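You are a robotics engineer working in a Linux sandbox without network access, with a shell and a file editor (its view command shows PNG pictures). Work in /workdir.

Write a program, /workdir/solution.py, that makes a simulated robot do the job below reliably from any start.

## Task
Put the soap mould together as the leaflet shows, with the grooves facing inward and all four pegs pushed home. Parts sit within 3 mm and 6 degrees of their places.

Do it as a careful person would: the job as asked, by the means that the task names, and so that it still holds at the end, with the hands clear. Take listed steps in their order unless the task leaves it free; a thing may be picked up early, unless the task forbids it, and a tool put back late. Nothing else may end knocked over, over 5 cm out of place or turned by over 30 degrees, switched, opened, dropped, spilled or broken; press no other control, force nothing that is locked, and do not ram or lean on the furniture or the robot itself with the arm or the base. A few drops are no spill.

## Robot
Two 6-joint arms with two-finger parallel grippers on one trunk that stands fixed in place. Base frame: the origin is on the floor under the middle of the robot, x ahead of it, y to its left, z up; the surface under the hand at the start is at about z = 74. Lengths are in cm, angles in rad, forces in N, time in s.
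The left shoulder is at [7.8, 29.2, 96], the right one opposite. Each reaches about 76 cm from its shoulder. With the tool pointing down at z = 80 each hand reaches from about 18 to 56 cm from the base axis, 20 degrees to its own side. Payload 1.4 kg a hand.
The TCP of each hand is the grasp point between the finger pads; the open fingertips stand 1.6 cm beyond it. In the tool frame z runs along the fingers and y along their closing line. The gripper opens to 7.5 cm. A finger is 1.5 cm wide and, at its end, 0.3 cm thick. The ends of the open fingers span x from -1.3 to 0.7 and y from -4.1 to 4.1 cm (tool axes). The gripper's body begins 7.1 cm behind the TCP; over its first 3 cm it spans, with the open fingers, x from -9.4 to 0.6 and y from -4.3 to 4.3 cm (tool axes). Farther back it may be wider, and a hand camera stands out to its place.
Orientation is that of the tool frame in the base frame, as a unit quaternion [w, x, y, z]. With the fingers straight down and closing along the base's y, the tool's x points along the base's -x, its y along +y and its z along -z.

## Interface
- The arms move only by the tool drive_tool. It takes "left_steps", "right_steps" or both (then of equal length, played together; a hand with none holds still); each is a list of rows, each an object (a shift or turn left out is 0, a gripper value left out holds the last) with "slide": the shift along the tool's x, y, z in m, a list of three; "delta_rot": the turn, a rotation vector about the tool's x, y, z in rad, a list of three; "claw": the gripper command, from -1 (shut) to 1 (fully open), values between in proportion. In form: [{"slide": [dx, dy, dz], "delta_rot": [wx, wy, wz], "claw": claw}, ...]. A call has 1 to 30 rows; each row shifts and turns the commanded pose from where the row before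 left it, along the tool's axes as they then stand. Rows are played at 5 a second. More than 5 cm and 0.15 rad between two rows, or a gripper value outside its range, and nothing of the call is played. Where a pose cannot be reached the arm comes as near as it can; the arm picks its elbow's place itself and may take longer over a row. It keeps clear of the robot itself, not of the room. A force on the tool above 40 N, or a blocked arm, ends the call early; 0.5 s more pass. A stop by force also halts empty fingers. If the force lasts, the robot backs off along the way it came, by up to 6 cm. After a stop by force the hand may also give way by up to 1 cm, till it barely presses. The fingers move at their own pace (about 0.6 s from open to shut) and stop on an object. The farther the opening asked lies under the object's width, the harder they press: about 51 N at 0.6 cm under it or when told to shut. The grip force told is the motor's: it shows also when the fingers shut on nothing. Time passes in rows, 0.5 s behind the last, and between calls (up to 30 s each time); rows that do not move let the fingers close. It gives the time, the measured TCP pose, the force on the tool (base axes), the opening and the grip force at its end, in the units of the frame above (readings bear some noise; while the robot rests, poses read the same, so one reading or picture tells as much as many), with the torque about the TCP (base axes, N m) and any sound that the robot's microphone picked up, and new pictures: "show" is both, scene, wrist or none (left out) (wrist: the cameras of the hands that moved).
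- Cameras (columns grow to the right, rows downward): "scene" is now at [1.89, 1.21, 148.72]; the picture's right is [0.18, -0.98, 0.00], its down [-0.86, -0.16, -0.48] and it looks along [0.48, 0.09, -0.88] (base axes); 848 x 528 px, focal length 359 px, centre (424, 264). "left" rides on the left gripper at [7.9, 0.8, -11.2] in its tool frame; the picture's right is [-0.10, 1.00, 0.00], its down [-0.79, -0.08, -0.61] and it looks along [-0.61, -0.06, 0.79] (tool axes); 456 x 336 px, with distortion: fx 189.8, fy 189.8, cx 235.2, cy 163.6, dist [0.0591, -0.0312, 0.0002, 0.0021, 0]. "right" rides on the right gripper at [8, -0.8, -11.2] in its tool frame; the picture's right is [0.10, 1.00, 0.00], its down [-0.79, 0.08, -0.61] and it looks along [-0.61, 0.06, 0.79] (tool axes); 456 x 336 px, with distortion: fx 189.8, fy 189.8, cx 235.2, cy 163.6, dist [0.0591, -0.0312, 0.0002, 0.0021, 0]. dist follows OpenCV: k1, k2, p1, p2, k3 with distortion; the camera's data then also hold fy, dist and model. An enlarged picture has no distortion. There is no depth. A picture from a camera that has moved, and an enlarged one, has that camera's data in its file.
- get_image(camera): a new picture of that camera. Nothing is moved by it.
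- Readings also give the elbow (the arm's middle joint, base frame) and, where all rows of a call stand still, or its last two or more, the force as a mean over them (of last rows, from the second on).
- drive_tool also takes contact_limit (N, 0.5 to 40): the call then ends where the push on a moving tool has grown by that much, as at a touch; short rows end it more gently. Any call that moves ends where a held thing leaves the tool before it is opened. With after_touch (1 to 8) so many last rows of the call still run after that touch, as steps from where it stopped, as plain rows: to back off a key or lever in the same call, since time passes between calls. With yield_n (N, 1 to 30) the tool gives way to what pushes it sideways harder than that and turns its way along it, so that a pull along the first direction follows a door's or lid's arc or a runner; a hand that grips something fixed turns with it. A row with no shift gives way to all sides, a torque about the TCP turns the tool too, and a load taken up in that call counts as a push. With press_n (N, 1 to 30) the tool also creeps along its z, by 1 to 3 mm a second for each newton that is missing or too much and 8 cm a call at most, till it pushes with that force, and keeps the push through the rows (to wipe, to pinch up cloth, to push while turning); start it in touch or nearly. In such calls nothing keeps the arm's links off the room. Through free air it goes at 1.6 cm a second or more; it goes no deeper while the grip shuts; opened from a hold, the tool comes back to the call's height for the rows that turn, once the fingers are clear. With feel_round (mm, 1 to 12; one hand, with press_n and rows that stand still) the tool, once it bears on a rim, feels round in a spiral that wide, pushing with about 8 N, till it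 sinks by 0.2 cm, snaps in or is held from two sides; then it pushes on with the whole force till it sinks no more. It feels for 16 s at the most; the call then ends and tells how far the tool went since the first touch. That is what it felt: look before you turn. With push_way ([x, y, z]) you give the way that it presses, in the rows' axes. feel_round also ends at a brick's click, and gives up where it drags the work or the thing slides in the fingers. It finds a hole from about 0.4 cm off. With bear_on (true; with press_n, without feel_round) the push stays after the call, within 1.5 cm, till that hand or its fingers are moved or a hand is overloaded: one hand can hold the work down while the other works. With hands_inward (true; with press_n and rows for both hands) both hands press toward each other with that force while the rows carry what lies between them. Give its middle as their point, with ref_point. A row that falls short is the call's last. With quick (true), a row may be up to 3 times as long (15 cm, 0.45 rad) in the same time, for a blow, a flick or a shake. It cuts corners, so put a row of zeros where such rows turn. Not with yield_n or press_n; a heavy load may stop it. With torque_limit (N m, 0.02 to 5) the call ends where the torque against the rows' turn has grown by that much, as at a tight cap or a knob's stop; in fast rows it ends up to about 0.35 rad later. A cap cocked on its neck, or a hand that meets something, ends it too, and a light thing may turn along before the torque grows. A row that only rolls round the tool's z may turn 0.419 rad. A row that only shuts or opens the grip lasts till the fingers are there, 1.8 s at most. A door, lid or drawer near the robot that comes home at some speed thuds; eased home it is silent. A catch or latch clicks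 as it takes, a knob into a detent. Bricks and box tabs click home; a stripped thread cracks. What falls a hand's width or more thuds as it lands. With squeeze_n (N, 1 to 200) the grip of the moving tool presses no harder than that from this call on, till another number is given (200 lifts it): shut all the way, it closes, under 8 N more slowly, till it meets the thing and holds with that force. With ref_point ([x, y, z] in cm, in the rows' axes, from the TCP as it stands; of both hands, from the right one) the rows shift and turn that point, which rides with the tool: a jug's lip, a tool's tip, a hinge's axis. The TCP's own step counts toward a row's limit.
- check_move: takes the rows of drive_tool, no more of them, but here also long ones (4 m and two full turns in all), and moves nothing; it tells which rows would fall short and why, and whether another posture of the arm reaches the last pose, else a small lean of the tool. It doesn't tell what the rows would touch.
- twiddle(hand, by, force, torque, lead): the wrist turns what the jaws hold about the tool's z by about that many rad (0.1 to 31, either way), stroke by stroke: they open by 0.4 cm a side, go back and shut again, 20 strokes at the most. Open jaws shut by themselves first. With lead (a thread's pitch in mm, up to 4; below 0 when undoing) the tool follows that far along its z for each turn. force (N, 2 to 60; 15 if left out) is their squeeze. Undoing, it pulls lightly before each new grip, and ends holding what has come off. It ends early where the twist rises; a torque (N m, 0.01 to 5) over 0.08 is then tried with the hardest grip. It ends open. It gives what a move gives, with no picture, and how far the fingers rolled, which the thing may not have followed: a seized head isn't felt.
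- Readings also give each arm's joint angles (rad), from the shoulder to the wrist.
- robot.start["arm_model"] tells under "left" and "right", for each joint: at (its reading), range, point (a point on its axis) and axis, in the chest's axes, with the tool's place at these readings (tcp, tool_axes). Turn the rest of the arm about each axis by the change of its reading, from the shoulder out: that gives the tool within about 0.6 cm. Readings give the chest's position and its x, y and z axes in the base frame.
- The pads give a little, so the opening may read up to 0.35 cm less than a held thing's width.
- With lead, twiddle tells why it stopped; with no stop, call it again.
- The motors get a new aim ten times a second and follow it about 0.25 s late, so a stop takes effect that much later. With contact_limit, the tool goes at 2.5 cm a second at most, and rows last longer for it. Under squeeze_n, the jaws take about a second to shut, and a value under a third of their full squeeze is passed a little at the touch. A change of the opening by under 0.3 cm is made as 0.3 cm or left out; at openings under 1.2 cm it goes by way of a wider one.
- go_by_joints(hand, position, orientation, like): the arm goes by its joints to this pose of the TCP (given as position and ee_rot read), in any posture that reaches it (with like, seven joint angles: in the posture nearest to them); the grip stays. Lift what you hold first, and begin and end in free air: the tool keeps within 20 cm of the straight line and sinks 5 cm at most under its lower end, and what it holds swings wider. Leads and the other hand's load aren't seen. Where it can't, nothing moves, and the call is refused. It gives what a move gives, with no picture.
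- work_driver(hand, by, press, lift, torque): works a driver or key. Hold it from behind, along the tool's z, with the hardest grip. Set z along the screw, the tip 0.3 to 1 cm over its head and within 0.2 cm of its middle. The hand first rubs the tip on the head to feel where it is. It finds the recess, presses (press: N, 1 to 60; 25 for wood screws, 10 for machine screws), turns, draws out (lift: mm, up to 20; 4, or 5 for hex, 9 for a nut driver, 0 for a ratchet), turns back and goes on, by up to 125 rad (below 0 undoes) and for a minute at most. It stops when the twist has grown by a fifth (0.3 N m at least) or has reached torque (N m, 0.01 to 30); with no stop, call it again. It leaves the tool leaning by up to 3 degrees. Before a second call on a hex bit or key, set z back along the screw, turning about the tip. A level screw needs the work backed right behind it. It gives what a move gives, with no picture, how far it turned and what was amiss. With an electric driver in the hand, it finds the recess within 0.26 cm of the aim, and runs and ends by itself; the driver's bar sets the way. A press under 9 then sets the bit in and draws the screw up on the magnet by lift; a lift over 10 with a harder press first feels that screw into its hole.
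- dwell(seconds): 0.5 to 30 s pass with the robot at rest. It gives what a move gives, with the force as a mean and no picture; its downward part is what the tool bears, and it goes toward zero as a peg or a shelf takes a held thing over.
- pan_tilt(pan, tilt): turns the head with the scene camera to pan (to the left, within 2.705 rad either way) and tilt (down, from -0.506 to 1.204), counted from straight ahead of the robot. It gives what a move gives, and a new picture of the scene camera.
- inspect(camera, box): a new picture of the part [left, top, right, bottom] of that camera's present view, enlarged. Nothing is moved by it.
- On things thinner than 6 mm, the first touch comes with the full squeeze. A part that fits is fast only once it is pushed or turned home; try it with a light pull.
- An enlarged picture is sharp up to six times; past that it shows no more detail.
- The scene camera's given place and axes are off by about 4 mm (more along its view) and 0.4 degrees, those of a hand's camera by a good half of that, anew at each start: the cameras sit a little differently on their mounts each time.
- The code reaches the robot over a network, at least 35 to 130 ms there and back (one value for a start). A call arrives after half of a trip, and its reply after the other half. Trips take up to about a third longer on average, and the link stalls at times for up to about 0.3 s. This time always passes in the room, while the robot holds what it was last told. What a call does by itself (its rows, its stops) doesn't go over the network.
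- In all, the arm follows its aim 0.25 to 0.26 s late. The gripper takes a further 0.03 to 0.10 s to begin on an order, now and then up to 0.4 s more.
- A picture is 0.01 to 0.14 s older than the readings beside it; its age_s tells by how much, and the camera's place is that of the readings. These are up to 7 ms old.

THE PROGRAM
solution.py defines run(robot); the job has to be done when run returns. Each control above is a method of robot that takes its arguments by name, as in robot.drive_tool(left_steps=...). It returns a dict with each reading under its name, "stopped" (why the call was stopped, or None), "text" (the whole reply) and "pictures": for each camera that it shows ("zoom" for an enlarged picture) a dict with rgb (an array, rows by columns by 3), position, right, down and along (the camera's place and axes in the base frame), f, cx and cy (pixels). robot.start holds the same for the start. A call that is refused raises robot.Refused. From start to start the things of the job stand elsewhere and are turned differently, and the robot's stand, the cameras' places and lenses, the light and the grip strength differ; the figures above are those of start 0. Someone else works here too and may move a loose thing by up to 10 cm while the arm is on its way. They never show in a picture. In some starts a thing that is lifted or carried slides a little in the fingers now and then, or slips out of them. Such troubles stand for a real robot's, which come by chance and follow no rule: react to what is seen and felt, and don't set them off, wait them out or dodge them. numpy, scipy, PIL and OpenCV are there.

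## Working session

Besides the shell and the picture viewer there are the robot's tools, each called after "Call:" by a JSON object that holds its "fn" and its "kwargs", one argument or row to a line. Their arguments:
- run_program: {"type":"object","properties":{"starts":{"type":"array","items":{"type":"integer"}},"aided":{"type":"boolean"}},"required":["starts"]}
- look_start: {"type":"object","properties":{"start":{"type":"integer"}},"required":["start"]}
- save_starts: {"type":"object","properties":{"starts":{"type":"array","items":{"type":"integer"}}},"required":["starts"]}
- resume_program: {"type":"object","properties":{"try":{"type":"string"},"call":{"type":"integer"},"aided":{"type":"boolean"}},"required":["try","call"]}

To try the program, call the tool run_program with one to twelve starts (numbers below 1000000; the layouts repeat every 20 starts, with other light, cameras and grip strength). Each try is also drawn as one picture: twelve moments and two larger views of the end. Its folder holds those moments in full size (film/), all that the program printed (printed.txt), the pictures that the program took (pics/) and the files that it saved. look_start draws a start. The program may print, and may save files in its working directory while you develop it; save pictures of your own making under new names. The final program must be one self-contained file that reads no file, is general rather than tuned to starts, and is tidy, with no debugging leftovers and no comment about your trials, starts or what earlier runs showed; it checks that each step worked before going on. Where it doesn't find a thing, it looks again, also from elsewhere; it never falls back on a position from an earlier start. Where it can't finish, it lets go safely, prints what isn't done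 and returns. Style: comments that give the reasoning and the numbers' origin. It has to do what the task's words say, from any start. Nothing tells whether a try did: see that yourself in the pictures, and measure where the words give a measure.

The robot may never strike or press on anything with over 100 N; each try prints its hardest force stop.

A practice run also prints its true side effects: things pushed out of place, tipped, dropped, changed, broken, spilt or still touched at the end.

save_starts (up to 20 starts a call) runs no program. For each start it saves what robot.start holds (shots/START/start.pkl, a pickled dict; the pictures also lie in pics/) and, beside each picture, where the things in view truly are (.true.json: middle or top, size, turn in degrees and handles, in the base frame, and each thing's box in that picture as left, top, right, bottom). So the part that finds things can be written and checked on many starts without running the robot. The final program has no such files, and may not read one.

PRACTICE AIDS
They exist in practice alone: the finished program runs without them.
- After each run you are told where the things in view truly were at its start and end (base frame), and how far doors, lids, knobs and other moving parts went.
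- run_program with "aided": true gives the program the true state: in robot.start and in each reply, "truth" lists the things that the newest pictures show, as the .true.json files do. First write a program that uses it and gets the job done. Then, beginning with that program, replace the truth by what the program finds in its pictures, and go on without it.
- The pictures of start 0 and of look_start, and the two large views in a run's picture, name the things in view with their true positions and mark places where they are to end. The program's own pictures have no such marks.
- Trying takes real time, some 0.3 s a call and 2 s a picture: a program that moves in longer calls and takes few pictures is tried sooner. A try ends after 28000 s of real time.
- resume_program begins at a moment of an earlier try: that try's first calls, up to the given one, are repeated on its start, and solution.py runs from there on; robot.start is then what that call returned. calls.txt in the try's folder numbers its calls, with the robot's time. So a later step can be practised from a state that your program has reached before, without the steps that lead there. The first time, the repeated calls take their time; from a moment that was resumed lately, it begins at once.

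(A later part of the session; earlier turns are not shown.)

Call:
{"fn": "run_program", "kwargs": {
  "starts": [4012,4013,4014,4015,4016,4017,5000,5002,5005,5008,5018,5019],
  "aided": true
}}

```text
start 4012: the program did not end by itself; ended at 416 s after 345 calls; force stops 0; side effects: none; picture: runs/034_start4012/film.png
truly, at the start (base frame, cm): soap mould base middle [45.5, 6.9, 74.9], turned -87.0 degrees; mould end board middle [56.8, -16.6, 77.6], turned 94.0 degrees; mould side board middle [48.2, 27.2, 76.5], turned 179.0 degrees; long divider middle [45.1, 36.2, 77.1], turned 6.0 degrees; top batten middle [64.0, 8.1, 74.6], turned -77.0 degrees; mould end board middle [50.0, -20.9, 77.6], turned -90.0 degrees; mould side board middle [51.0, 31.1, 76.5], turned 0.0 degrees; long divider middle [44.7, 40.4, 77.1], turned 6.0 degrees; top batten middle [49.2, 57.6, 74.6], turned -141.0 degrees; short divider middle [45.1, -31.5, 77.1], turned -123.0 degrees; mould peg middle [68.2, -23.7, 78.2], turned -105.0 degrees; short divider middle [43.1, -34.6, 77.1], turned -123.0 degrees; mould peg middle [67.3, -27.3, 78.2], turned -105.0 degrees; short divider middle [41.1, -37.7, 77.1], turned -123.0 degrees; mould peg middle [66.3, -30.8, 78.2], turned -105.0 degrees; short divider middle [39.1, -40.8, 77.1], turned -123.0 degrees
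truly, at the end (base frame, cm): soap mould base middle [42.8, 6.5, 74.9], turned -86.0 degrees; mould end board middle [41.8, 19.4, 78.8], turned 94.0 degrees; mould side board middle [44.7, 18.7, 82.4], turned 138.0 degrees; long divider middle [45.1, 36.5, 77.1], turned 5.0 degrees; top batten middle [64.0, 8.1, 74.6], turned -77.0 degrees; mould end board middle [43.7, -6.3, 78.8], turned -86.0 degrees; mould side board middle [50.8, 7.2, 78.3], turned 94.0 degrees; long divider middle [44.7, 40.4, 77.1], turned 6.0 degrees; top batten middle [49.2, 57.6, 74.6], turned -141.0 degrees; short divider middle [45.1, -31.5, 77.1], turned -123.0 degrees; mould peg middle [68.2, -23.7, 78.2], turned -105.0 degrees; short divider middle [43.1, -34.6, 77.1], turned -123.0 degrees; mould peg middle [67.3, -27.3, 78.2], turned -105.0 degrees; short divider middle [41.1, -37.7, 77.1], turned -123.0 degrees; mould peg middle [66.3, -30.8, 78.2], turned -105.0 degrees; short divider middle [39.1, -40.8, 77.1], turned -123.0 degrees
Trouble: the end board 1 is no longer in the right hand
Trouble: the side board 1 is no longer in the left hand
Trouble: the side board 2 is no longer in the left hand

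start 4013: the program ran to its end; ended at 1093 s after 558 calls; force stops 0; side effects: none; picture: runs/034_start4013/film.png
truly, at the start (base frame, cm): soap mould base middle [40.5, 22.0, 74.9], turned 87.0 degrees; mould end board middle [53.6, 0.3, 77.6], turned -81.0 degrees; mould side board middle [48.2, 42.0, 76.5], turned 3.0 degrees; long divider middle [43.2, 53.8, 77.1], turned -1.0 degrees; top batten middle [62.2, 20.1, 74.6], turned -86.0 degrees; mould end board middle [37.8, -6.6, 77.6], turned -97.0 degrees; mould side board middle [45.8, 47.6, 76.5], turned -5.0 degrees; long divider middle [43.3, 58.0, 77.1], turned -1.0 degrees; top batten middle [54.3, 67.7, 74.6], turned 172.0 degrees; short divider middle [38.3, -15.4, 77.1], turned -93.0 degrees; mould peg middle [58.9, -7.1, 78.2], turned -121.0 degrees; short divider middle [38.1, -19.1, 77.1], turned -93.0 degrees; mould peg middle [57.0, -10.3, 78.2], turned -121.0 degrees; short divider middle [37.9, -22.8, 77.1], turned -93.0 degrees; mould peg middle [55.1, -13.5, 78.2], turned -121.0 degrees; short divider middle [37.8, -26.5, 77.1], turned -93.0 degrees
truly, at the end (base frame, cm): soap mould base middle [40.5, 22.0, 74.9], turned 87.0 degrees; mould end board middle [39.9, 9.1, 78.8], turned -93.0 degrees; mould side board middle [32.4, 22.5, 78.3], turned 87.0 degrees; long divider middle [43.2, 53.8, 77.1], turned -1.0 degrees; top batten middle [55.6, 19.4, 74.6], turned -83.0 degrees; mould end board middle [41.2, 34.9, 78.8], turned 87.0 degrees; mould side board middle [48.6, 21.6, 78.3], turned -93.0 degrees; long divider middle [43.3, 58.0, 77.1], turned -1.0 degrees; top batten middle [54.3, 67.7, 74.6], turned 172.0 degrees; short divider middle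 [38.3, -15.4, 77.1], turned -93.0 degrees; mould peg middle [58.9, -7.1, 78.2], turned -121.0 degrees; short divider middle [38.1, -19.1, 77.1], turned -93.0 degrees; mould peg middle [57.0, -10.3, 78.2], turned -121.0 degrees; mould peg middle [55.1, -13.5, 78.2], turned -121.0 degrees; short divider middle [37.8, -26.5, 77.1], turned -93.0 degrees; mould peg middle [53.2, -16.6, 78.2], turned -121.0 degrees
Trouble: the end board 1 is no longer in the left hand
Trouble: the end board 2 is no longer in the right hand
Trouble: the side board 1 is no longer in the left hand
Trouble: the side board 2 is no longer in the left hand
Trouble: no side board can be brought to its place
Trouble: no side board can be brought to its place
Trouble: the side board 2 is not where it was
stopped on purpose

start 4014: the program ran to its end; ended at 798 s after 594 calls; force stops 0; side effects: sm side1 on the floor; picture: runs/034_start4014/film.png
truly, at the start (base frame, cm): soap mould base middle [43.6, 20.7, 74.9], turned -101.0 degrees; mould end board middle [62.1, -10.2, 77.6], turned 13.0 degrees; mould side board middle [46.4, 42.3, 76.5], turned 0.0 degrees; long divider middle [46.6, 52.6, 77.1], turned 9.0 degrees; top batten middle [63.9, 24.3, 74.6], turned -100.0 degrees; mould end board middle [40.2, -4.4, 77.6], turned -92.0 degrees; mould side board middle [47.7, 46.9, 76.5], turned 0.0 degrees; long divider middle [45.9, 56.7, 77.1], turned 9.0 degrees; top batten middle [50.4, 69.1, 74.6], turned -24.0 degrees; short divider middle [35.1, -12.3, 77.1], turned -77.0 degrees; mould peg middle [52.4, -16.5, 78.2], turned -76.0 degrees; short divider middle [35.9, -15.9, 77.1], turned -77.0 degrees; mould peg middle [53.3, -20.1, 78.2], turned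 -76.0 degrees; short divider middle [36.8, -19.5, 77.1], turned -77.0 degrees; mould peg middle [54.2, -23.7, 78.2], turned -76.0 degrees; short divider middle [37.6, -23.1, 77.1], turned -77.0 degrees
truly, at the end (base frame, cm): soap mould base middle [39.6, 21.6, 74.9], turned -101.0 degrees; mould end board middle [37.0, 8.9, 78.8], turned -102.0 degrees; mould side board middle [47.5, 19.9, 78.3], turned -101.0 degrees; long divider middle [44.2, 54.4, 77.1], turned -3.0 degrees; top batten middle [55.1, 25.7, 74.6], turned -100.0 degrees; mould end board middle [42.1, 34.2, 78.8], turned 79.0 degrees; mould side board middle [-3.9, 57.6, 0.7], turned -128.0 degrees; long divider middle [44.9, 58.0, 77.1], turned -3.0 degrees; top batten middle [48.2, 62.1, 74.6], turned -7.0 degrees; short divider middle [35.1, -12.3, 77.1], turned -77.0 degrees; mould peg middle [52.5, -16.6, 78.2], turned -77.0 degrees; short divider middle [35.9, -15.9, 77.1], turned -77.0 degrees; mould peg middle [53.3, -20.1, 78.2], turned -77.0 degrees; short divider middle [36.8, -19.5, 77.1], turned -77.0 degrees; mould peg middle [54.2, -23.7, 78.2], turned -77.0 degrees; short divider middle [37.6, -23.1, 77.1], turned -77.0 degrees
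Trouble: the end board 1 is no longer in the left hand
Trouble: the end board 2 is no longer in the right hand
Trouble: the side board 1 is no longer in the left hand
Trouble: the side board 1 is no longer in the left hand
Trouble: the side board 2 is no longer in the left hand
Trouble: something holds the left hand back
Trouble: something holds the left hand back
Trouble: something holds the left hand back
Trouble: something holds the left hand back
Trouble: something holds the left hand back
Trouble: something holds the left hand back
Trouble: the left arm stopped: left hand out of reach, approached as far as the arm can
Trouble: the left arm stopped: left hand out of reach, approached as far as the arm can
Trouble: the left arm stopped: left hand out of reach, approached as far as the arm can
Not done: side board at (0, 8), peg at (-13, -9), peg at (-13, 9), peg at (13, -9), peg at (13, 9), long divider at (0, -3), long divider at (0, 3), short divider at (-7, 0), short divider at (-2, 0), short divider at (2, 0), short divider at (7, 0), batten at (0, -5), batten at (0, 5)

start 4015: the program ran to its end; ended at 457 s after 386 calls; force stops 0; side effects: none; picture: runs/034_start4015/film.png
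truly, at the start (base frame, cm): soap mould base middle [37.6, 24.2, 74.9], turned -91.0 degrees; mould end board middle [40.3, 2.0, 77.6], turned -106.0 degrees; mould side board middle [44.0, 43.3, 76.5], turned 0.0 degrees; long divider middle [42.1, 53.3, 77.1], turned -7.0 degrees; top batten middle [57.0, 16.2, 74.6], turned -83.0 degrees; mould end board middle [44.9, -6.1, 77.6], turned 98.0 degrees; mould side board middle [43.1, 47.6, 76.5], turned -3.0 degrees; long divider middle [42.6, 57.5, 77.1], turned -7.0 degrees; top batten middle [48.4, 69.8, 74.6], turned 178.0 degrees; short divider middle [33.2, -15.6, 77.1], turned -109.0 degrees; mould peg middle [49.6, -13.3, 78.2], turned -60.0 degrees; short divider middle [32.0, -19.1, 77.1], turned -109.0 degrees; mould peg middle [51.4, -16.6, 78.2], turned -60.0 degrees; short divider middle [30.8, -22.6, 77.1], turned -109.0 degrees; mould peg middle [53.3, -19.8, 78.2], turned -60.0 degrees; short divider middle [29.6, -26.1, 77.1], turned -109.0 degrees
truly, at the end (base frame, cm): soap mould base middle [37.6, 24.2, 74.9], turned -91.0 degrees; mould end board middle [37.3, 11.3, 78.8], turned -91.0 degrees; mould side board middle [29.4, 24.4, 78.3], turned 89.0 degrees; long divider middle [42.1, 53.3, 77.1], turned -8.0 degrees; top batten middle [57.0, 16.2, 74.6], turned -83.0 degrees; mould end board middle [37.7, 37.1, 78.8], turned 89.0 degrees; mould side board middle [45.7, 24.0, 78.3], turned -91.0 degrees; long divider middle [42.6, 57.5, 77.1], turned -7.0 degrees; top batten middle [48.4, 69.8, 74.6], turned 178.0 degrees; short divider middle [33.2, -15.6, 77.1], turned -109.0 degrees; mould peg middle [49.6, -13.3, 78.2], turned -60.0 degrees; short divider middle [32.0, -19.1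, 77.1], turned -109.0 degrees; mould peg middle [51.4, -16.6, 78.2], turned -60.0 degrees; short divider middle [30.8, -22.6, 77.1], turned -109.0 degrees; mould peg middle [53.3, -19.8, 78.2], turned -60.0 degrees; short divider middle [29.6, -26.1, 77.1], turned -109.0 degrees
Trouble: the end board 2 is no longer in the left hand
Trouble: the side board 1 is no longer in the left hand
Trouble: no side board can be brought to its place
Trouble: the side board 2 is no longer in the left hand
stopped on purpose

start 4016: the program ran to its end; ended at 541 s after 468 calls; force stops 0; side effects: none; picture: runs/034_start4016/film.png
truly, at the start (base frame, cm): soap mould base middle [41.8, 23.8, 74.9], turned -90.0 degrees; mould end board middle [39.5, 4.4, 77.6], turned -92.0 degrees; mould side board middle [39.1, 45.6, 76.5], turned -1.0 degrees; long divider middle [47.5, 56.9, 77.1], turned -9.0 degrees; top batten middle [58.0, 26.9, 74.6], turned -94.0 degrees; mould end board middle [38.6, -0.2, 77.6], turned -95.0 degrees; mould side board middle [40.7, 49.9, 76.5], turned -4.0 degrees; long divider middle [48.2, 61.0, 77.1], turned -9.0 degrees; top batten middle [49.3, 71.9, 74.6], turned -170.0 degrees; short divider middle [31.1, -6.4, 77.1], turned -86.0 degrees; mould peg middle [49.8, -7.0, 78.2], turned -79.0 degrees; short divider middle [31.3, -10.1, 77.1], turned -86.0 degrees; mould peg middle [50.5, -10.6, 78.2], turned -79.0 degrees; short divider middle [31.6, -13.8, 77.1], turned -86.0 degrees; mould peg middle [51.2, -14.3, 78.2], turned -79.0 degrees; short divider middle [31.8, -17.5, 77.1], turned -86.0 degrees
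truly, at the end (base frame, cm): soap mould base middle [41.8, 23.8, 74.9], turned -90.0 degrees; mould end board middle [41.9, 10.9, 78.8], turned -90.0 degrees; mould side board middle [50.0, 23.8, 78.3], turned -90.0 degrees; long divider middle [47.5, 56.9, 77.1], turned -9.0 degrees; top batten middle [58.0, 26.9, 74.6], turned -94.0 degrees; mould end board middle [41.8, 36.7, 78.8], turned 90.0 degrees; mould side board middle [33.7, 23.8, 78.3], turned -90.0 degrees; long divider middle [48.2, 61.0, 77.1], turned -9.0 degrees; top batten middle [49.3, 71.9, 74.6], turned -170.0 degrees; short divider middle [31.1, -6.4, 77.1], turned -86.0 degrees; mould peg middle [49.8, -7.0, 78.2], turned -79.0 degrees; short divider middle [31.3, -10.1, 77.1], turned -86.0 degrees; mould peg middle [50.5, -10.6, 78.2], turned -79.0 degrees; short divider middle [31.6, -13.8, 77.1], turned -86.0 degrees; mould peg middle [51.2, -14.3, 78.2], turned -79.0 degrees; short divider middle [31.8, -17.5, 77.1], turned -86.0 degrees
Trouble: the end board 1 is no longer in the left hand
Trouble: the end board 2 is no longer in the left hand
Trouble: the side board 1 is no longer in the left hand
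Trouble: no side board can be brought to its place
Trouble: the side board 2 is no longer in the left hand
stopped on purpose

start 4017: the program ran to its end; ended at 680 s after 551 calls; force stops 0; side effects: none; picture: runs/034_start4017/film.png
truly, at the start (base frame, cm): soap mould base middle [45.9, 12.2, 74.9], turned -90.0 degrees; mould end board middle [39.9, -17.0, 77.6], turned -90.0 degrees; mould side board middle [50.3, 32.6, 76.5], turned 3.0 degrees; long divider middle [51.7, 43.2, 77.1], turned 18.0 degrees; top batten middle [61.4, 4.2, 74.6], turned -94.0 degrees; mould end board middle [43.2, -43.1, 77.6], turned -75.0 degrees; mould side board middle [45.5, 36.5, 76.5], turned 0.0 degrees; long divider middle [50.4, 47.2, 77.1], turned 18.0 degrees; top batten middle [46.2, 62.8, 74.6], turned 142.0 degrees; short divider middle [40.0, -21.6, 77.1], turned -90.0 degrees; mould peg middle [63.8, -18.8, 78.2], turned -75.0 degrees; short divider middle [40.0, -25.3, 77.1], turned -90.0 degrees; mould peg middle [64.7, -22.4, 78.2], turned -75.0 degrees; short divider middle [40.0, -29.0, 77.1], turned -90.0 degrees; mould peg middle [65.7, -26.0, 78.2], turned -75.0 degrees; short divider middle [40.0, -32.7, 77.1], turned -90.0 degrees
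truly, at the end (base frame, cm): soap mould base middle [40.3, 11.8, 74.9], turned -89.0 degrees; mould end board middle [40.1, 24.7, 78.8], turned 91.0 degrees; mould side board middle [32.2, 11.5, 78.3], turned 91.0 degrees; long divider middle [51.7, 43.2, 77.1], turned 18.0 degrees; top batten middle [57.2, 4.3, 74.6], turned -78.0 degrees; mould end board middle [40.6, -1.1, 78.8], turned -89.0 degrees; mould side board middle [48.4, 11.9, 78.3], turned -89.0 degrees; long divider middle [50.4, 47.2, 77.1], turned 18.0 degrees; top batten middle [46.2, 62.8, 74.6], turned 142.0 degrees; short divider middle [40.0, -21.6, 77.1], turned -90.0 degrees; mould peg middle [63.8, -18.8, 78.2], turned -75.0 degrees; short divider middle [40.0, -25.3, 77.1], turned -90.0 degrees; mould peg middle [64.7, -22.4, 78.2], turned -75.0 degrees; short divider middle [40.0, -29.0, 77.1], turned -90.0 degrees; mould peg middle [65.7, -26.0, 78.2], turned -75.0 degrees; short divider middle [40.0, -32.7, 77.1], turned -90.0 degrees
Trouble: the end board 1 is no longer in the right hand
Trouble: the end board 2 is no longer in the right hand
Trouble: the side board 1 is no longer in the left hand
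Trouble: the side board 1 is no longer in the right hand
Trouble: the side board 2 is no longer in the left hand
Trouble: the side board 2 is not where it was
stopped on purpose

start 5000: the program ran to its end; ended at 680 s after 655 calls; force stops 0; side effects: none; picture: runs/034_start5000/film.png
truly, at the start (base frame, cm): soap mould base middle [40.9, 15.8, 74.9], turned -87.0 degrees; mould end board middle [46.6, -6.4, 77.6], turned -92.0 degrees; mould side board middle [47.9, 38.0, 76.5], turned -1.0 degrees; long divider middle [51.6, 46.5, 77.1], turned -7.0 degrees; top batten middle [67.5, 7.7, 74.6], turned -96.0 degrees; mould end board middle [46.2, -11.4, 77.6], turned -87.0 degrees; mould side board middle [45.5, 41.5, 76.5], turned 0.0 degrees; long divider middle [52.2, 50.7, 77.1], turned -7.0 degrees; top batten middle [47.2, 65.2, 74.6], turned -32.0 degrees; short divider middle [37.8, -21.5, 77.1], turned -73.0 degrees; mould peg middle [61.2, -20.8, 78.2], turned -116.0 degrees; short divider middle [38.9, -25.0, 77.1], turned -73.0 degrees; mould peg middle [59.5, -24.1, 78.2], turned -116.0 degrees; short divider middle [40.0, -28.6, 77.1], turned -73.0 degrees; mould peg middle [57.9, -27.4, 78.2], turned -116.0 degrees; short divider middle [41.1, -32.1, 77.1], turned -73.0 degrees
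truly, at the end (base frame, cm): soap mould base middle [39.9, 15.7, 74.9], turned -87.0 degrees; mould end board middle [39.1, 28.6, 78.8], turned 93.0 degrees; mould side board middle [48.0, 16.1, 78.3], turned -87.0 degrees; long divider middle [51.6, 46.5, 77.1], turned -7.0 degrees; top batten middle [61.3, 8.0, 74.6], turned -78.0 degrees; mould end board middle [40.6, 2.8, 78.8], turned -87.0 degrees; mould side board middle [31.8, 15.3, 78.3], turned 93.0 degrees; long divider middle [52.2, 50.7, 77.1], turned -7.0 degrees; top batten middle [47.2, 65.2, 74.6], turned -32.0 degrees; short divider middle [37.8, -21.5, 77.1], turned -73.0 degrees; mould peg middle [31.4, 2.4, 79.5], turned -26.0 degrees; short divider middle [38.9, -25.0, 77.1], turned -73.0 degrees; mould peg middle [29.8, 28.1, 79.5], turned -27.0 degrees; short divider middle [40.0, -28.6, 77.1], turned -73.0 degrees; mould peg middle [48.4, 29.1, 79.5], turned 48.0 degrees; short divider middle [41.1, -32.1, 77.1], turned -73.0 degrees
Trouble: the end board 1 is no longer in the right hand
Trouble: the peg 1 is no longer in the left hand
stopped on purpose

start 5002: the program ran to its end; ended at 501 s after 153 calls; force stops 0; side effects: none; picture: runs/034_start5002/film.png
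truly, at the start (base frame, cm): soap mould base middle [40.4, 4.1, 74.9], turned 77.0 degrees; mould end board middle [62.0, -29.3, 77.6], turned 173.0 degrees; mould side board middle [45.9, 25.9, 76.5], turned 0.0 degrees; long divider middle [50.8, 45.0, 77.1], turned -1.0 degrees; top batten middle [59.7, 4.0, 74.6], turned 93.0 degrees; mould end board middle [44.6, -43.7, 77.6], turned -59.0 degrees; mould side board middle [44.0, 32.7, 76.5], turned 13.0 degrees; long divider middle [50.9, 49.2, 77.1], turned -1.0 degrees; top batten middle [51.7, 63.6, 74.6], turned 156.0 degrees; short divider middle [39.9, -18.2, 77.1], turned -87.0 degrees; mould peg middle [55.9, -18.3, 78.2], turned -102.0 degrees; short divider middle [40.1, -21.9, 77.1], turned -87.0 degrees; mould peg middle [55.1, -21.9, 78.2], turned -102.0 degrees; short divider middle [40.3, -25.6, 77.1], turned -87.0 degrees; mould peg middle [54.3, -25.5, 78.2], turned -102.0 degrees; short divider middle [40.5, -29.3, 77.1], turned -87.0 degrees
truly, at the end (base frame, cm): soap mould base middle [40.4, 4.1, 74.9], turned 77.0 degrees; mould end board middle [62.0, -29.3, 77.6], turned 173.0 degrees; mould side board middle [45.9, 25.9, 76.5], turned 0.0 degrees; long divider middle [50.8, 45.0, 77.1], turned -1.0 degrees; top batten middle [55.1, 4.0, 74.6], turned 79.0 degrees; mould end board middle [44.6, -43.7, 77.6], turned -59.0 degrees; mould side board middle [44.0, 32.7, 76.5], turned 13.0 degrees; long divider middle [50.9, 49.2, 77.1], turned -1.0 degrees; top batten middle [51.7, 63.6, 74.6], turned 156.0 degrees; short divider middle [39.9, -18.2, 77.1], turned -87.0 degrees; mould peg middle [55.9, -18.3, 78.2], turned -102.0 degrees; short divider middle [40.1, -21.9, 77.1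], turned -87.0 degrees; mould peg middle [55.1, -21.9, 78.2], turned -102.0 degrees; short divider middle [40.3, -25.6, 77.1], turned -87.0 degrees; mould peg middle [54.3, -25.5, 78.2], turned -102.0 degrees; short divider middle [40.5, -29.3, 77.1], turned -87.0 degrees
Trouble: no end board can be brought to its place
Trouble: no end board can be brought to its place
Trouble: no end board can be brought to its place
Trouble: no end board can be brought to its place
Trouble: no end board can be brought to its place
Trouble: no end board can be brought to its place
Trouble: no end board can be brought to its place
Trouble: no end board can be brought to its place
Trouble: no end board can be brought to its place
Not done: end board at (-13, 0), end board at (13, 0), side board at (0, -8), side board at (0, 8), peg at (-13, -9), peg at (-13, 9), peg at (13, -9), peg at (13, 9), long divider at (0, -3), long divider at (0, 3), short divider at (-7, 0), short divider at (-2, 0), short divider at (2, 0), short divider at (7, 0), batten at (0, -5), batten at (0, 5)

start 5005: the program ran to its end; ended at 962 s after 971 calls; force stops 0; side effects: none; picture: runs/034_start5005/film.png
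truly, at the start (base frame, cm): soap mould base middle [40.2, 14.3, 74.9], turned -86.0 degrees; mould end board middle [38.2, -6.6, 77.6], turned -89.0 degrees; mould side board middle [44.1, 35.3, 76.5], turned -1.0 degrees; long divider middle [37.5, 48.6, 77.1], turned -10.0 degrees; top batten middle [58.7, 11.2, 74.6], turned -86.0 degrees; mould end board middle [34.9, -11.2, 77.6], turned -91.0 degrees; mould side board middle [38.9, 40.3, 76.5], turned 3.0 degrees; long divider middle [38.2, 52.8, 77.1], turned -10.0 degrees; top batten middle [45.5, 63.5, 74.6], turned -16.0 degrees; short divider middle [33.8, -21.3, 77.1], turned -69.0 degrees; mould peg middle [62.7, -12.3, 78.2], turned -116.0 degrees; short divider middle [35.1, -24.7, 77.1], turned -69.0 degrees; mould peg middle [61.0, -15.6, 78.2], turned -116.0 degrees; short divider middle [36.4, -28.2, 77.1], turned -69.0 degrees; mould peg middle [59.4, -18.9, 78.2], turned -116.0 degrees; short divider middle [37.7, -31.6, 77.1], turned -69.0 degrees
truly, at the end (base frame, cm): soap mould base middle [40.2, 14.3, 74.9], turned -86.0 degrees; mould end board middle [39.2, 27.2, 78.8], turned 94.0 degrees; mould side board middle [48.4, 14.8, 78.3], turned -86.0 degrees; long divider middle [37.5, 48.6, 77.1], turned -10.0 degrees; top batten middle [58.7, 11.2, 74.6], turned -86.0 degrees; mould end board middle [41.2, 1.4, 78.8], turned -86.0 degrees; mould side board middle [32.0, 13.8, 78.3], turned 94.0 degrees; long divider middle [38.2, 52.8, 77.1], turned -10.0 degrees; top batten middle [45.5, 63.5, 74.6], turned -16.0 degrees; short divider middle [33.8, -21.3, 77.1], turned -69.0 degrees; mould peg middle [31.9, 0.8, 79.5], turned 19.0 degrees; short divider middle [35.1, -24.7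, 77.1], turned -69.0 degrees; mould peg middle [48.5, 27.7, 79.5], turned -123.0 degrees; short divider middle [36.4, -28.2, 77.1], turned -69.0 degrees; mould peg middle [50.5, 2.0, 79.5], turned -131.0 degrees; short divider middle [37.7, -31.6, 77.1], turned -69.0 degrees
Trouble: the end board 2 is no longer in the left hand
Trouble: the end board 2 is no longer in the right hand
Trouble: the peg 1 is no longer in the right hand
Trouble: the peg 2 is no longer in the right hand
Trouble: the peg 3 is no longer in the right hand
Trouble: the peg 4 is no longer in the right hand
Trouble: the peg 4 does not go into its seat
Trouble: the peg 4 does not go into its seat
stopped on purpose

start 5008: the program ran to its end; ended at 729 s after 700 calls; force stops 0; side effects: none; picture: runs/034_start5008/film.png
truly, at the start (base frame, cm): soap mould base middle [43.3, 9.7, 74.9], turned -92.0 degrees; mould end board middle [43.3, -11.9, 77.6], turned -90.0 degrees; mould side board middle [46.0, 32.1, 76.5], turned 4.0 degrees; long divider middle [52.8, 43.1, 77.1], turned -3.0 degrees; top batten middle [62.6, 8.8, 74.6], turned -101.0 degrees; mould end board middle [46.4, -15.9, 77.6], turned -91.0 degrees; mould side board middle [44.8, 37.7, 76.5], turned -1.0 degrees; long divider middle [53.0, 47.3, 77.1], turned -3.0 degrees; top batten middle [49.4, 53.5, 74.6], turned 175.0 degrees; short divider middle [41.8, -24.1, 77.1], turned -86.0 degrees; mould peg middle [59.8, -25.2, 78.2], turned -112.0 degrees; short divider middle [42.0, -27.8, 77.1], turned -86.0 degrees; mould peg middle [58.4, -28.7, 78.2], turned -112.0 degrees; short divider middle [42.3, -31.5, 77.1], turned -86.0 degrees; mould peg middle [57.1, -32.1, 78.2], turned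 -112.0 degrees; short divider middle [42.6, -35.1, 77.1], turned -86.0 degrees
truly, at the end (base frame, cm): soap mould base middle [40.5, 9.5, 74.9], turned -91.0 degrees; mould end board middle [40.2, -3.4, 78.8], turned -91.0 degrees; mould side board middle [48.6, 9.2, 78.3], turned -91.0 degrees; long divider middle [52.8, 43.1, 77.1], turned -3.0 degrees; top batten middle [55.6, 9.9, 74.6], turned -91.0 degrees; mould end board middle [40.8, 22.4, 78.8], turned 89.0 degrees; mould side board middle [32.4, 9.7, 78.3], turned 89.0 degrees; long divider middle [53.0, 47.3, 77.1], turned -3.0 degrees; top batten middle [49.4, 53.5, 74.6], turned 175.0 degrees; short divider middle [41.8, -24.1, 77.1], turned -86.0 degrees; mould peg middle [31.5, 22.6, 79.5], turned 104.0 degrees; short divider middle [42.0, -27.8, 77.1], turned -86.0 degrees; mould peg middle [50.1, 22.1, 79.5], turned 123.0 degrees; short divider middle [42.3, -31.5, 77.1], turned -86.0 degrees; mould peg middle [30.9, -3.2, 79.5], turned 34.0 degrees; short divider middle [42.6, -35.1, 77.1], turned -86.0 degrees
Trouble: the peg 1 is no longer in the right hand
Trouble: the peg 2 is no longer in the right hand
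Trouble: the peg 3 is no longer in the right hand
Trouble: the peg 4 is no longer in the right hand
stopped on purpose

start 5018: the program ran to its end; ended at 945 s after 887 calls; force stops 0; side effects: none; picture: runs/034_start5018/film.png
truly, at the start (base frame, cm): soap mould base middle [43.5, 4.8, 74.9], turned -110.0 degrees; mould end board middle [74.1, -32.8, 77.6], turned -36.0 degrees; mould side board middle [42.7, 28.9, 76.5], turned 0.0 degrees; long divider middle [41.5, 34.2, 77.1], turned 9.0 degrees; top batten middle [63.7, 0.1, 74.6], turned 94.0 degrees; mould end board middle [39.7, -18.8, 77.6], turned -82.0 degrees; mould side board middle [46.7, 55.5, 76.5], turned -172.0 degrees; long divider middle [40.8, 38.3, 77.1], turned 9.0 degrees; top batten middle [49.0, 48.4, 74.6], turned 7.0 degrees; short divider middle [39.9, -29.3, 77.1], turned -104.0 degrees; mould peg middle [55.5, -29.2, 78.2], turned -66.0 degrees; short divider middle [39.0, -32.9, 77.1], turned -104.0 degrees; mould peg middle [57.0, -32.6, 78.2], turned -66.0 degrees; short divider middle [38.2, -36.5, 77.1], turned -104.0 degrees; mould peg middle [58.5, -36.0, 78.2], turned -66.0 degrees; short divider middle [37.3, -40.1, 77.1], turned -104.0 degrees
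truly, at the end (base frame, cm): soap mould base middle [42.1, 5.3, 74.9], turned -110.0 degrees; mould end board middle [37.8, -6.8, 78.8], turned -110.0 degrees; mould side board middle [34.5, 8.1, 78.3], turned 70.0 degrees; long divider middle [41.5, 34.2, 77.1], turned 9.0 degrees; top batten middle [57.0, 0.0, 74.6], turned 72.0 degrees; mould end board middle [46.5, 17.5, 78.8], turned 70.0 degrees; mould side board middle [49.8, 2.7, 78.3], turned -110.0 degrees; long divider middle [40.8, 38.3, 77.1], turned 9.0 degrees; top batten middle [49.0, 48.4, 74.6], turned 7.0 degrees; short divider middle [39.9, -29.3, 77.1], turned -104.0 degrees; mould peg middle [37.8, 20.6, 79.5], turned 52.0 degrees; short divider middle [39.0, -32.9, 77.1], turned -104.0 degrees; mould peg middle [46.7, -9.9, 79.5], turned -65.0 degrees; short divider middle [38.2, -36.5, 77.1], turned -104.0 degrees; mould peg middle [55.3, 14.4, 79.5], turned -121.0 degrees; short divider middle [37.3, -40.1, 77.1], turned -104.0 degrees
Trouble: the side board 2 is no longer in the right hand
Trouble: the peg 1 is no longer in the right hand
Trouble: no peg can be brought to its place
Trouble: the peg 2 is no longer in the right hand
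Trouble: something holds the right hand back
Trouble: something holds the right hand back
Trouble: the peg 3 is no longer in the right hand
Trouble: something holds the right hand back
stopped on purpose

start 5019: the program ran to its end; ended at 642 s after 680 calls; force stops 0; side effects: none; picture: runs/034_start5019/film.png
truly, at the start (base frame, cm): soap mould base middle [46.8, 26.0, 74.9], turned -89.0 degrees; mould end board middle [40.7, 3.9, 77.6], turned -97.0 degrees; mould side board middle [44.6, 46.8, 76.5], turned -3.0 degrees; long divider middle [45.8, 57.4, 77.1], turned -5.0 degrees; top batten middle [63.4, 17.7, 74.6], turned -92.0 degrees; mould end board middle [43.6, -2.0, 77.6], turned -90.0 degrees; mould side board middle [55.1, 52.3, 76.5], turned -1.0 degrees; long divider middle [46.1, 61.6, 77.1], turned -5.0 degrees; top batten middle [50.9, 68.3, 74.6], turned 174.0 degrees; short divider middle [41.6, -9.7, 77.1], turned -99.0 degrees; mould peg middle [54.9, -8.7, 78.2], turned -87.0 degrees; short divider middle [41.0, -13.3, 77.1], turned -99.0 degrees; mould peg middle [55.1, -12.4, 78.2], turned -87.0 degrees; short divider middle [40.5, -17.0, 77.1], turned -99.0 degrees; mould peg middle [55.3, -16.1, 78.2], turned -87.0 degrees; short divider middle [39.9, -20.6, 77.1], turned -99.0 degrees
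truly, at the end (base frame, cm): soap mould base middle [39.8, 26.4, 74.9], turned -90.0 degrees; mould end board middle [39.9, 39.3, 78.8], turned 90.0 degrees; mould side board middle [48.0, 26.2, 78.3], turned -90.0 degrees; long divider middle [45.8, 57.4, 77.1], turned -5.0 degrees; top batten middle [54.3, 18.0, 74.6], turned -91.0 degrees; mould end board middle [39.7, 13.4, 78.8], turned -90.0 degrees; mould side board middle [31.7, 26.4, 78.3], turned 90.0 degrees; long divider middle [46.1, 61.6, 77.1], turned -5.0 degrees; top batten middle [50.9, 68.3, 74.6], turned 174.0 degrees; short divider middle [41.6, -9.7, 77.1], turned -99.0 degrees; mould peg middle [49.1, 13.3, 79.5], turned -126.0 degrees; short divider middle [41.0, -13.3, 77.1], turned -99.0 degrees; mould peg middle [30.6, 39.4, 79.5], turned 30.0 degrees; short divider middle [40.5, -17.0, 77.1], turned -99.0 degrees; mould peg middle [30.5, 13.5, 79.5], turned -1.0 degrees; short divider middle [39.9, -20.6, 77.1], turned -99.0 degrees
Trouble: the peg 4 is no longer in the left hand
Trouble: the peg 1 is no longer in the right hand
stopped on purpose
```

```bash
cd /workdir; grep -v "move\|look \|mount\|STATE" runs/034_start5002/log.txt | cut -c1-130 | head -16; grep -h "HOP end" runs/03*_start{82,3002}/log.txt runs/02*_start{2,22,42,2002}/log.txt 2>/dev/null | cut -c1-120 | head -14; echo; tail -4 runs/034_start4012/log.txt | cut -c1-200; tail -3 runs/034_start4012/printed.txt; tail -2 runs/034_start4012/calls.txt | cut -c1-200; dmesg 2>/dev/null | grep -i "killed\|oom" | tail -3 | cut -c1-220
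```

```text
  25 search base 0.68 False [40.57 4.02 73.37] 76.74 0.20
  38 search long rack 0.37 False [50.72 46.93 73.53] -0.60 0.14
  59 search short rack 0.44 False [40.39 -23.76 73.67] 3.23 0.11
  68 search side board 1 0.42 False [43.92 32.44 73.74] -166.95 0.15
  70 search side board 2 0.39 False [45.79 25.72 73.68] -179.34 0.16
  92 search end board 1 0.14 False [0.00 0.00 0.00] 0.00 0.00
  95 search end board 2 0.14 False [0.00 0.00 0.00] 0.00 0.00
 104 search batten 1 0.78 False [59.81 3.93 73.54] -86.17 0.01
 104 search batten 2 0.75 False [51.54 63.33 73.57] -23.37 0.17
 116 search peg block 0.46 False [54.81 -23.64 73.80] -12.05 0.07
 128 search end board 1 0.09 False [0.00 0.00 0.00] 0.00 0.00
 133 search end board 2 0.09 False [0.00 0.00 0.00] 0.00 0.00
 202 PULL batten 1 right 6 25.00 roll 1 6.00 7.62
 226 pulled 0.11 0.11 [2.40 0.70 -0.20]
 230 pulled 0.97 -0.05 [2.90 1.10 0.60]
 234 pulled 2.13 0.12 [2.90 0.60 0.40]
 176 HOP end board 1 right at 0, heading 180, pitch 10 -> a free place at (36, 3) 8.00 2
 245 HOP end board 1 right at 0, heading 180, pitch 5 -> a free place at (36, 3) 8.04 2
 293 HOP end board 1 left at 0, heading 0, pitch 10 -> end board at (13, 0) 4.00 1
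 352 HOP end board 2 right at 5, heading 255, pitch 30 -> a free place at (45, -39) 14.64 2
 493 HOP end board 2 left at -2, heading 0, pitch 20 -> a free place at (36, 3) 8.21 2
 520 HOP end board 2 right at 0, heading 180, pitch 10 -> end board at (-13, 0) 4.00 1
 130 HOP end board 1 right at 0, heading 180, pitch 10 -> a free place at (33, 3) 8.00 2
 173 HOP end board 1 left at 0, heading 0, pitch 10 -> end board at (13, 0) 4.00 1
 214 HOP end board 1 left at 0, heading 0, pitch 5 -> end board at (13, 0) 4.04 1
 271 HOP end board 2 right at 5, heading 255, pitch 30 -> a free place at (42, -39) 14.64 2
 320 HOP end board 2 right at 0, heading 180, pitch 10 -> end board at (-13, 0) 4.00 1
 153 HOP end board 1 right at 0, heading 180, pitch 10 -> a free place at (36, 3) 8.00 2
 198 HOP end board 1 left at 0, heading 0, pitch 10 -> end board at (13, 0) 4.00 1
 257 HOP end board 2 right at 5, heading 255, pitch 30 -> a free place at (45, -39) 14.64 2

1227 STATE 341 open ['side board at (0, -8)'] 1
1227 STATE 341 open ['side board at (0, -8)'] 1
1236    move l 33 open 7.5 gap 7.49 by [34.08 -41.07 -9.12] lag [-0.13  0.23  0.08 |-0.2 -0.1  0.1] F [2, 0, 1] 
1239    look 64 l un 235 sup 0.31 0.50 low 0.34 hand [-0.02  0.02  0.01 |-0.4 -0.2 -0.1]
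Trouble: the end board 1 is no longer in the right hand
Trouble: the side board 1 is no longer in the left hand
Trouble: the side board 2 is no longer in the left hand
344 415.8 s inspect
345 415.9 s inspect
```

```bash
cd /workdir && wc -l src/*.py && ls runs | tail -15 && cat src/e_survey.py
```

```text
   162 src/a_geom.py
   171 src/b_shape.py
   104 src/c_parts.py
   265 src/d_fit.py
   133 src/e_survey.py
   185 src/f_arm.py
   448 src/g_world.py
   430 src/h_plan.py
   430 src/i_hands.py
   235 src/j_job.py
  2563 total
033_start94
033_start95
033_start96
034_start4012
034_start4013
034_start4014
034_start4015
034_start4016
034_start4017
034_start5000
034_start5002
034_start5005
034_start5008
034_start5018
034_start5019
# ---------------------------------------------------------------------------
# Searching the table in the pictures of the head camera.
# ---------------------------------------------------------------------------

class Patch:
    """The cells of a map that bear one label. `place` lies in their middle, with x along their `length`."""

    def __init__(self, eye, points, reach, labels, label):
        cells = points[labels == label]
        axes = np.linalg.eigh(np.cov(cells[:, :2].T))[1]
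        low, high = np.percentile(cells[:, :2] @ axes, [1, 99], axis=0)
        self.place = pose([*axes @ (low + high) / 2, cells[0, 2]], rot_z(np.arctan2(axes[1, 1], axes[0, 1])))
        self.length = high[1] - low[1]
        near = np.linalg.norm(points - self.place[:3, 3], axis=1) < 5 + 1.5 * self.length
        self.eye, self.rays, self.reach = eye, unit(points[near] - eye), reach[near]
        self.own, self.stray = labels[near] == label, labels[near] > 0

    def share(self, shape, T):
        """How well the patch and what would show of a shape cover each other (0 to 1)."""
        shows = shape.cast(apply(inv(T), self.eye), self.rays @ T[:3, :3])[0] < self.reach + 0.3
        return (shows & self.stray).sum() / (shows | self.own).sum()

    def aligned(self, shape, T):
        """T slid along the patch, turned and slid across it to where the shape covers it best; an end may be hidden."""
        spare = abs(np.ptp(shape.bounds, axis=0).max() - self.length) / 2 + 1
        for axis, most in (0, spare), (5, 9 * DEG), (1, 0.75), (0, spare / 4):
            moves = (stepped(np.eye(6)[axis] * amount) for amount in np.linspace(-most, most, 7))
            T = max((self.place @ move @ inv(self.place) @ T for move in moves), key=functools.partial(self.share, shape))
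        return T


class TableMap:
    """The head camera's pictures, redrawn as if seen from straight above."""

    PX = 4                                  # pixels per cm
    LOW, HIGH = np.array([12.0, -64.0]), np.array([92.0, 94.0])
    LYING = 1.5                             # about the height of a part that lies on the table

    def __init__(self, views, earlier=None):
        self.views, self.earlier, self.layers = views, earlier, {}
        self.xy = np.stack(np.meshgrid(*[np.arange(a, b, 1 / self.PX) for a, b in zip(self.LOW, self.HIGH)],
                                       indexing="ij"), -1)

    def points(self, height):
        return np.dstack([self.xy, np.full(self.xy.shape[:2], TABLE_Z + height)])

    def tints(self, height):
        """Tints relative to the table top. Faces at this height above it show in their true places."""
        if height not in self.layers:
            points = self.points(height)
            layer, inmost = np.zeros(points.shape, np.float32), np.zeros(points.shape[:2])
            for view in self.views:
                uv = view.pixels(points)[0].astype(np.float32)
                border = np.minimum(uv, view.size - 1 - uv).min(-1)
                use = border > inmost
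                seen = cv2.remap(cv2.GaussianBlur(view.rgb, (0, 0), 1.0), uv, None, cv2.INTER_LINEAR)
                layer[use], inmost[use] = tint_of(seen[use]) - view.table, border[use]
            self.layers[height] = layer
        return self.layers[height]

    def likeness(self, height, material):
        off = (((self.tints(height) - TINTS[material]) / TINT_SPREAD[material]) ** 2).sum(-1)
        return np.exp(-0.25 * off).astype(np.float32)

    def record(self, bodies):
        """The tints seen, and the distance, material and shade of what the known bodies would show there."""
        points, eye = self.points(self.LYING), self.views[0].camera.pose[:3, 3]
        reach, material, _, shade = look_along(eye, unit(points.reshape(-1, 3) - eye), bodies)
        return self.tints(self.LYING), *(a.reshape(points.shape[:2]) for a in (reach, material, shade))

    def patches(self, material, bodies, allowed):
        """The largest patches of a material that neither the known bodies nor the table account for."""
        points = self.points(self.LYING)
        seen, reach, known, shade = self.record(bodies)
        off = [(((seen - TINTS[m] - np.multiply.outer(s, [1, 0, 0])) / TINT_SPREAD[m]) ** 2).sum(-1)
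               for m, s in ((known, shade), (material, 0), (material, WALL_SHADE))]
        unlike = np.minimum(off[1], off[2])
        stray = unlike < np.minimum(off[0] - 0.5, 5)
        if self.earlier is not None:
            # Where nothing known has come or gone since an earlier record, a change tells more than a colour.
            seen_then, reach_then, _, _ = self.earlier
            nearest = np.clip(seen, cv2.erode(seen_then, None), cv2.dilate(seen_then, None))
            changed = np.linalg.norm((seen - nearest) * [1, 3, 2], axis=-1) > 0.15
            stray = np.where(np.isclose(reach, reach_then, atol=0.5), changed & (unlike < np.minimum(off[0] + 2, 8)), stray)
        # A part does not show against its own kind; such cells are bridged, as are grooves and slots across a patch.
        # Slivers along the edges of known things go.
        telling = (known != material) & allowed(points)
        stray = cv2.morphologyEx((stray & telling).astype(np.uint8), cv2.MORPH_OPEN, np.ones((3, 3)))
        bridged = cv2.dilate(stray, np.ones((5, 5))) | cv2.dilate(stray, np.ones((13, 13))) & ~telling
        labels = cv2.connectedComponents(bridged)[1] * stray
        log("stray", stray, labels)
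        eye, sizes = self.views[0].camera.pose[:3, 3], np.bincount(labels.ravel())
        return [Patch(eye, points[telling], reach[telling], labels[telling], k)
                for k in np.argsort(-sizes)[1:4] if sizes[k]]

    @functools.lru_cache(maxsize=8)
    def rectangles(self, length, width, height, material):
        """The likeliest places (x, y, yaw) of a level face of this size and material, best first."""
        layer = np.dstack([self.tints(height) * np.float32([1, 3, 2]), self.likeness(height, material)])
        long, wide = length * self.PX, width * self.PX
        middle = np.array(layer.shape[1::-1]) / 2

        def edges(image, dx, dy):
            square = cv2.transform(cv2.Sobel(image, cv2.CV_32F, dx, dy, scale=0.25) ** 2, np.float32([[1, 1, 1, 0]]))
            return square / (square + 0.2**2)

        def moved(image, dx, dy):
            return cv2.warpAffine(image, np.float32([[1, 0, dx], [0, 1, dy]]), image.shape[::-1])

        found = []
        for yaw in np.arange(0, 180, 2) * DEG:
            # Turned so that the face's length runs along the rows, its sides and ends are sums over boxes.
            R = np.array([[np.sin(yaw), np.cos(yaw)], [np.cos(yaw), -np.sin(yaw)]])
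            size = (2 * abs(R) @ middle).astype(int)
            turned = cv2.warpAffine(layer, np.c_[R, size / 2 - R @ middle], tuple(size))
            ends, sides = edges(turned, 1, 0), edges(turned, 0, 1)
            sides = np.maximum(cv2.blur(sides - 0.5 * ends, (int(long) | 1, 1)), 0)
            ends = cv2.blur(ends, (3, int(wide) | 1))
            score = cv2.blur(turned[..., 3], (int(long) | 1, max(int(wide) - 2, 0) | 1))
            score *= np.sqrt((moved(sides, 0, wide / 2) + 0.05) * (moved(sides, 0, -wide / 2) + 0.05))
            score *= 0.5 + moved(ends, long / 2, 0) + moved(ends, -long / 2, 0)
            peaks = np.argwhere((score == cv2.dilate(score, np.ones((5, 9)))) & (score > 0.05))
            places = ((peaks[:, ::-1] - size / 2) @ R + middle)[:, ::-1] / self.PX + self.LOW
            found += [(s, *p, yaw) for s, p in zip(score[tuple(peaks.T)], places)]
        kept = []
        for _, x, y, yaw in sorted(found, reverse=True):
            place = pose([x, y, TABLE_Z], rot_z(yaw))
            gaps = [abs(apply(inv(other), place[:3, 3])) for other in kept]
            if not any(gap[0] < 2.5 and gap[1] < 0.8 for gap in gaps):
                kept.append(place)
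            if len(kept) == 12:
                break
        return kept
```

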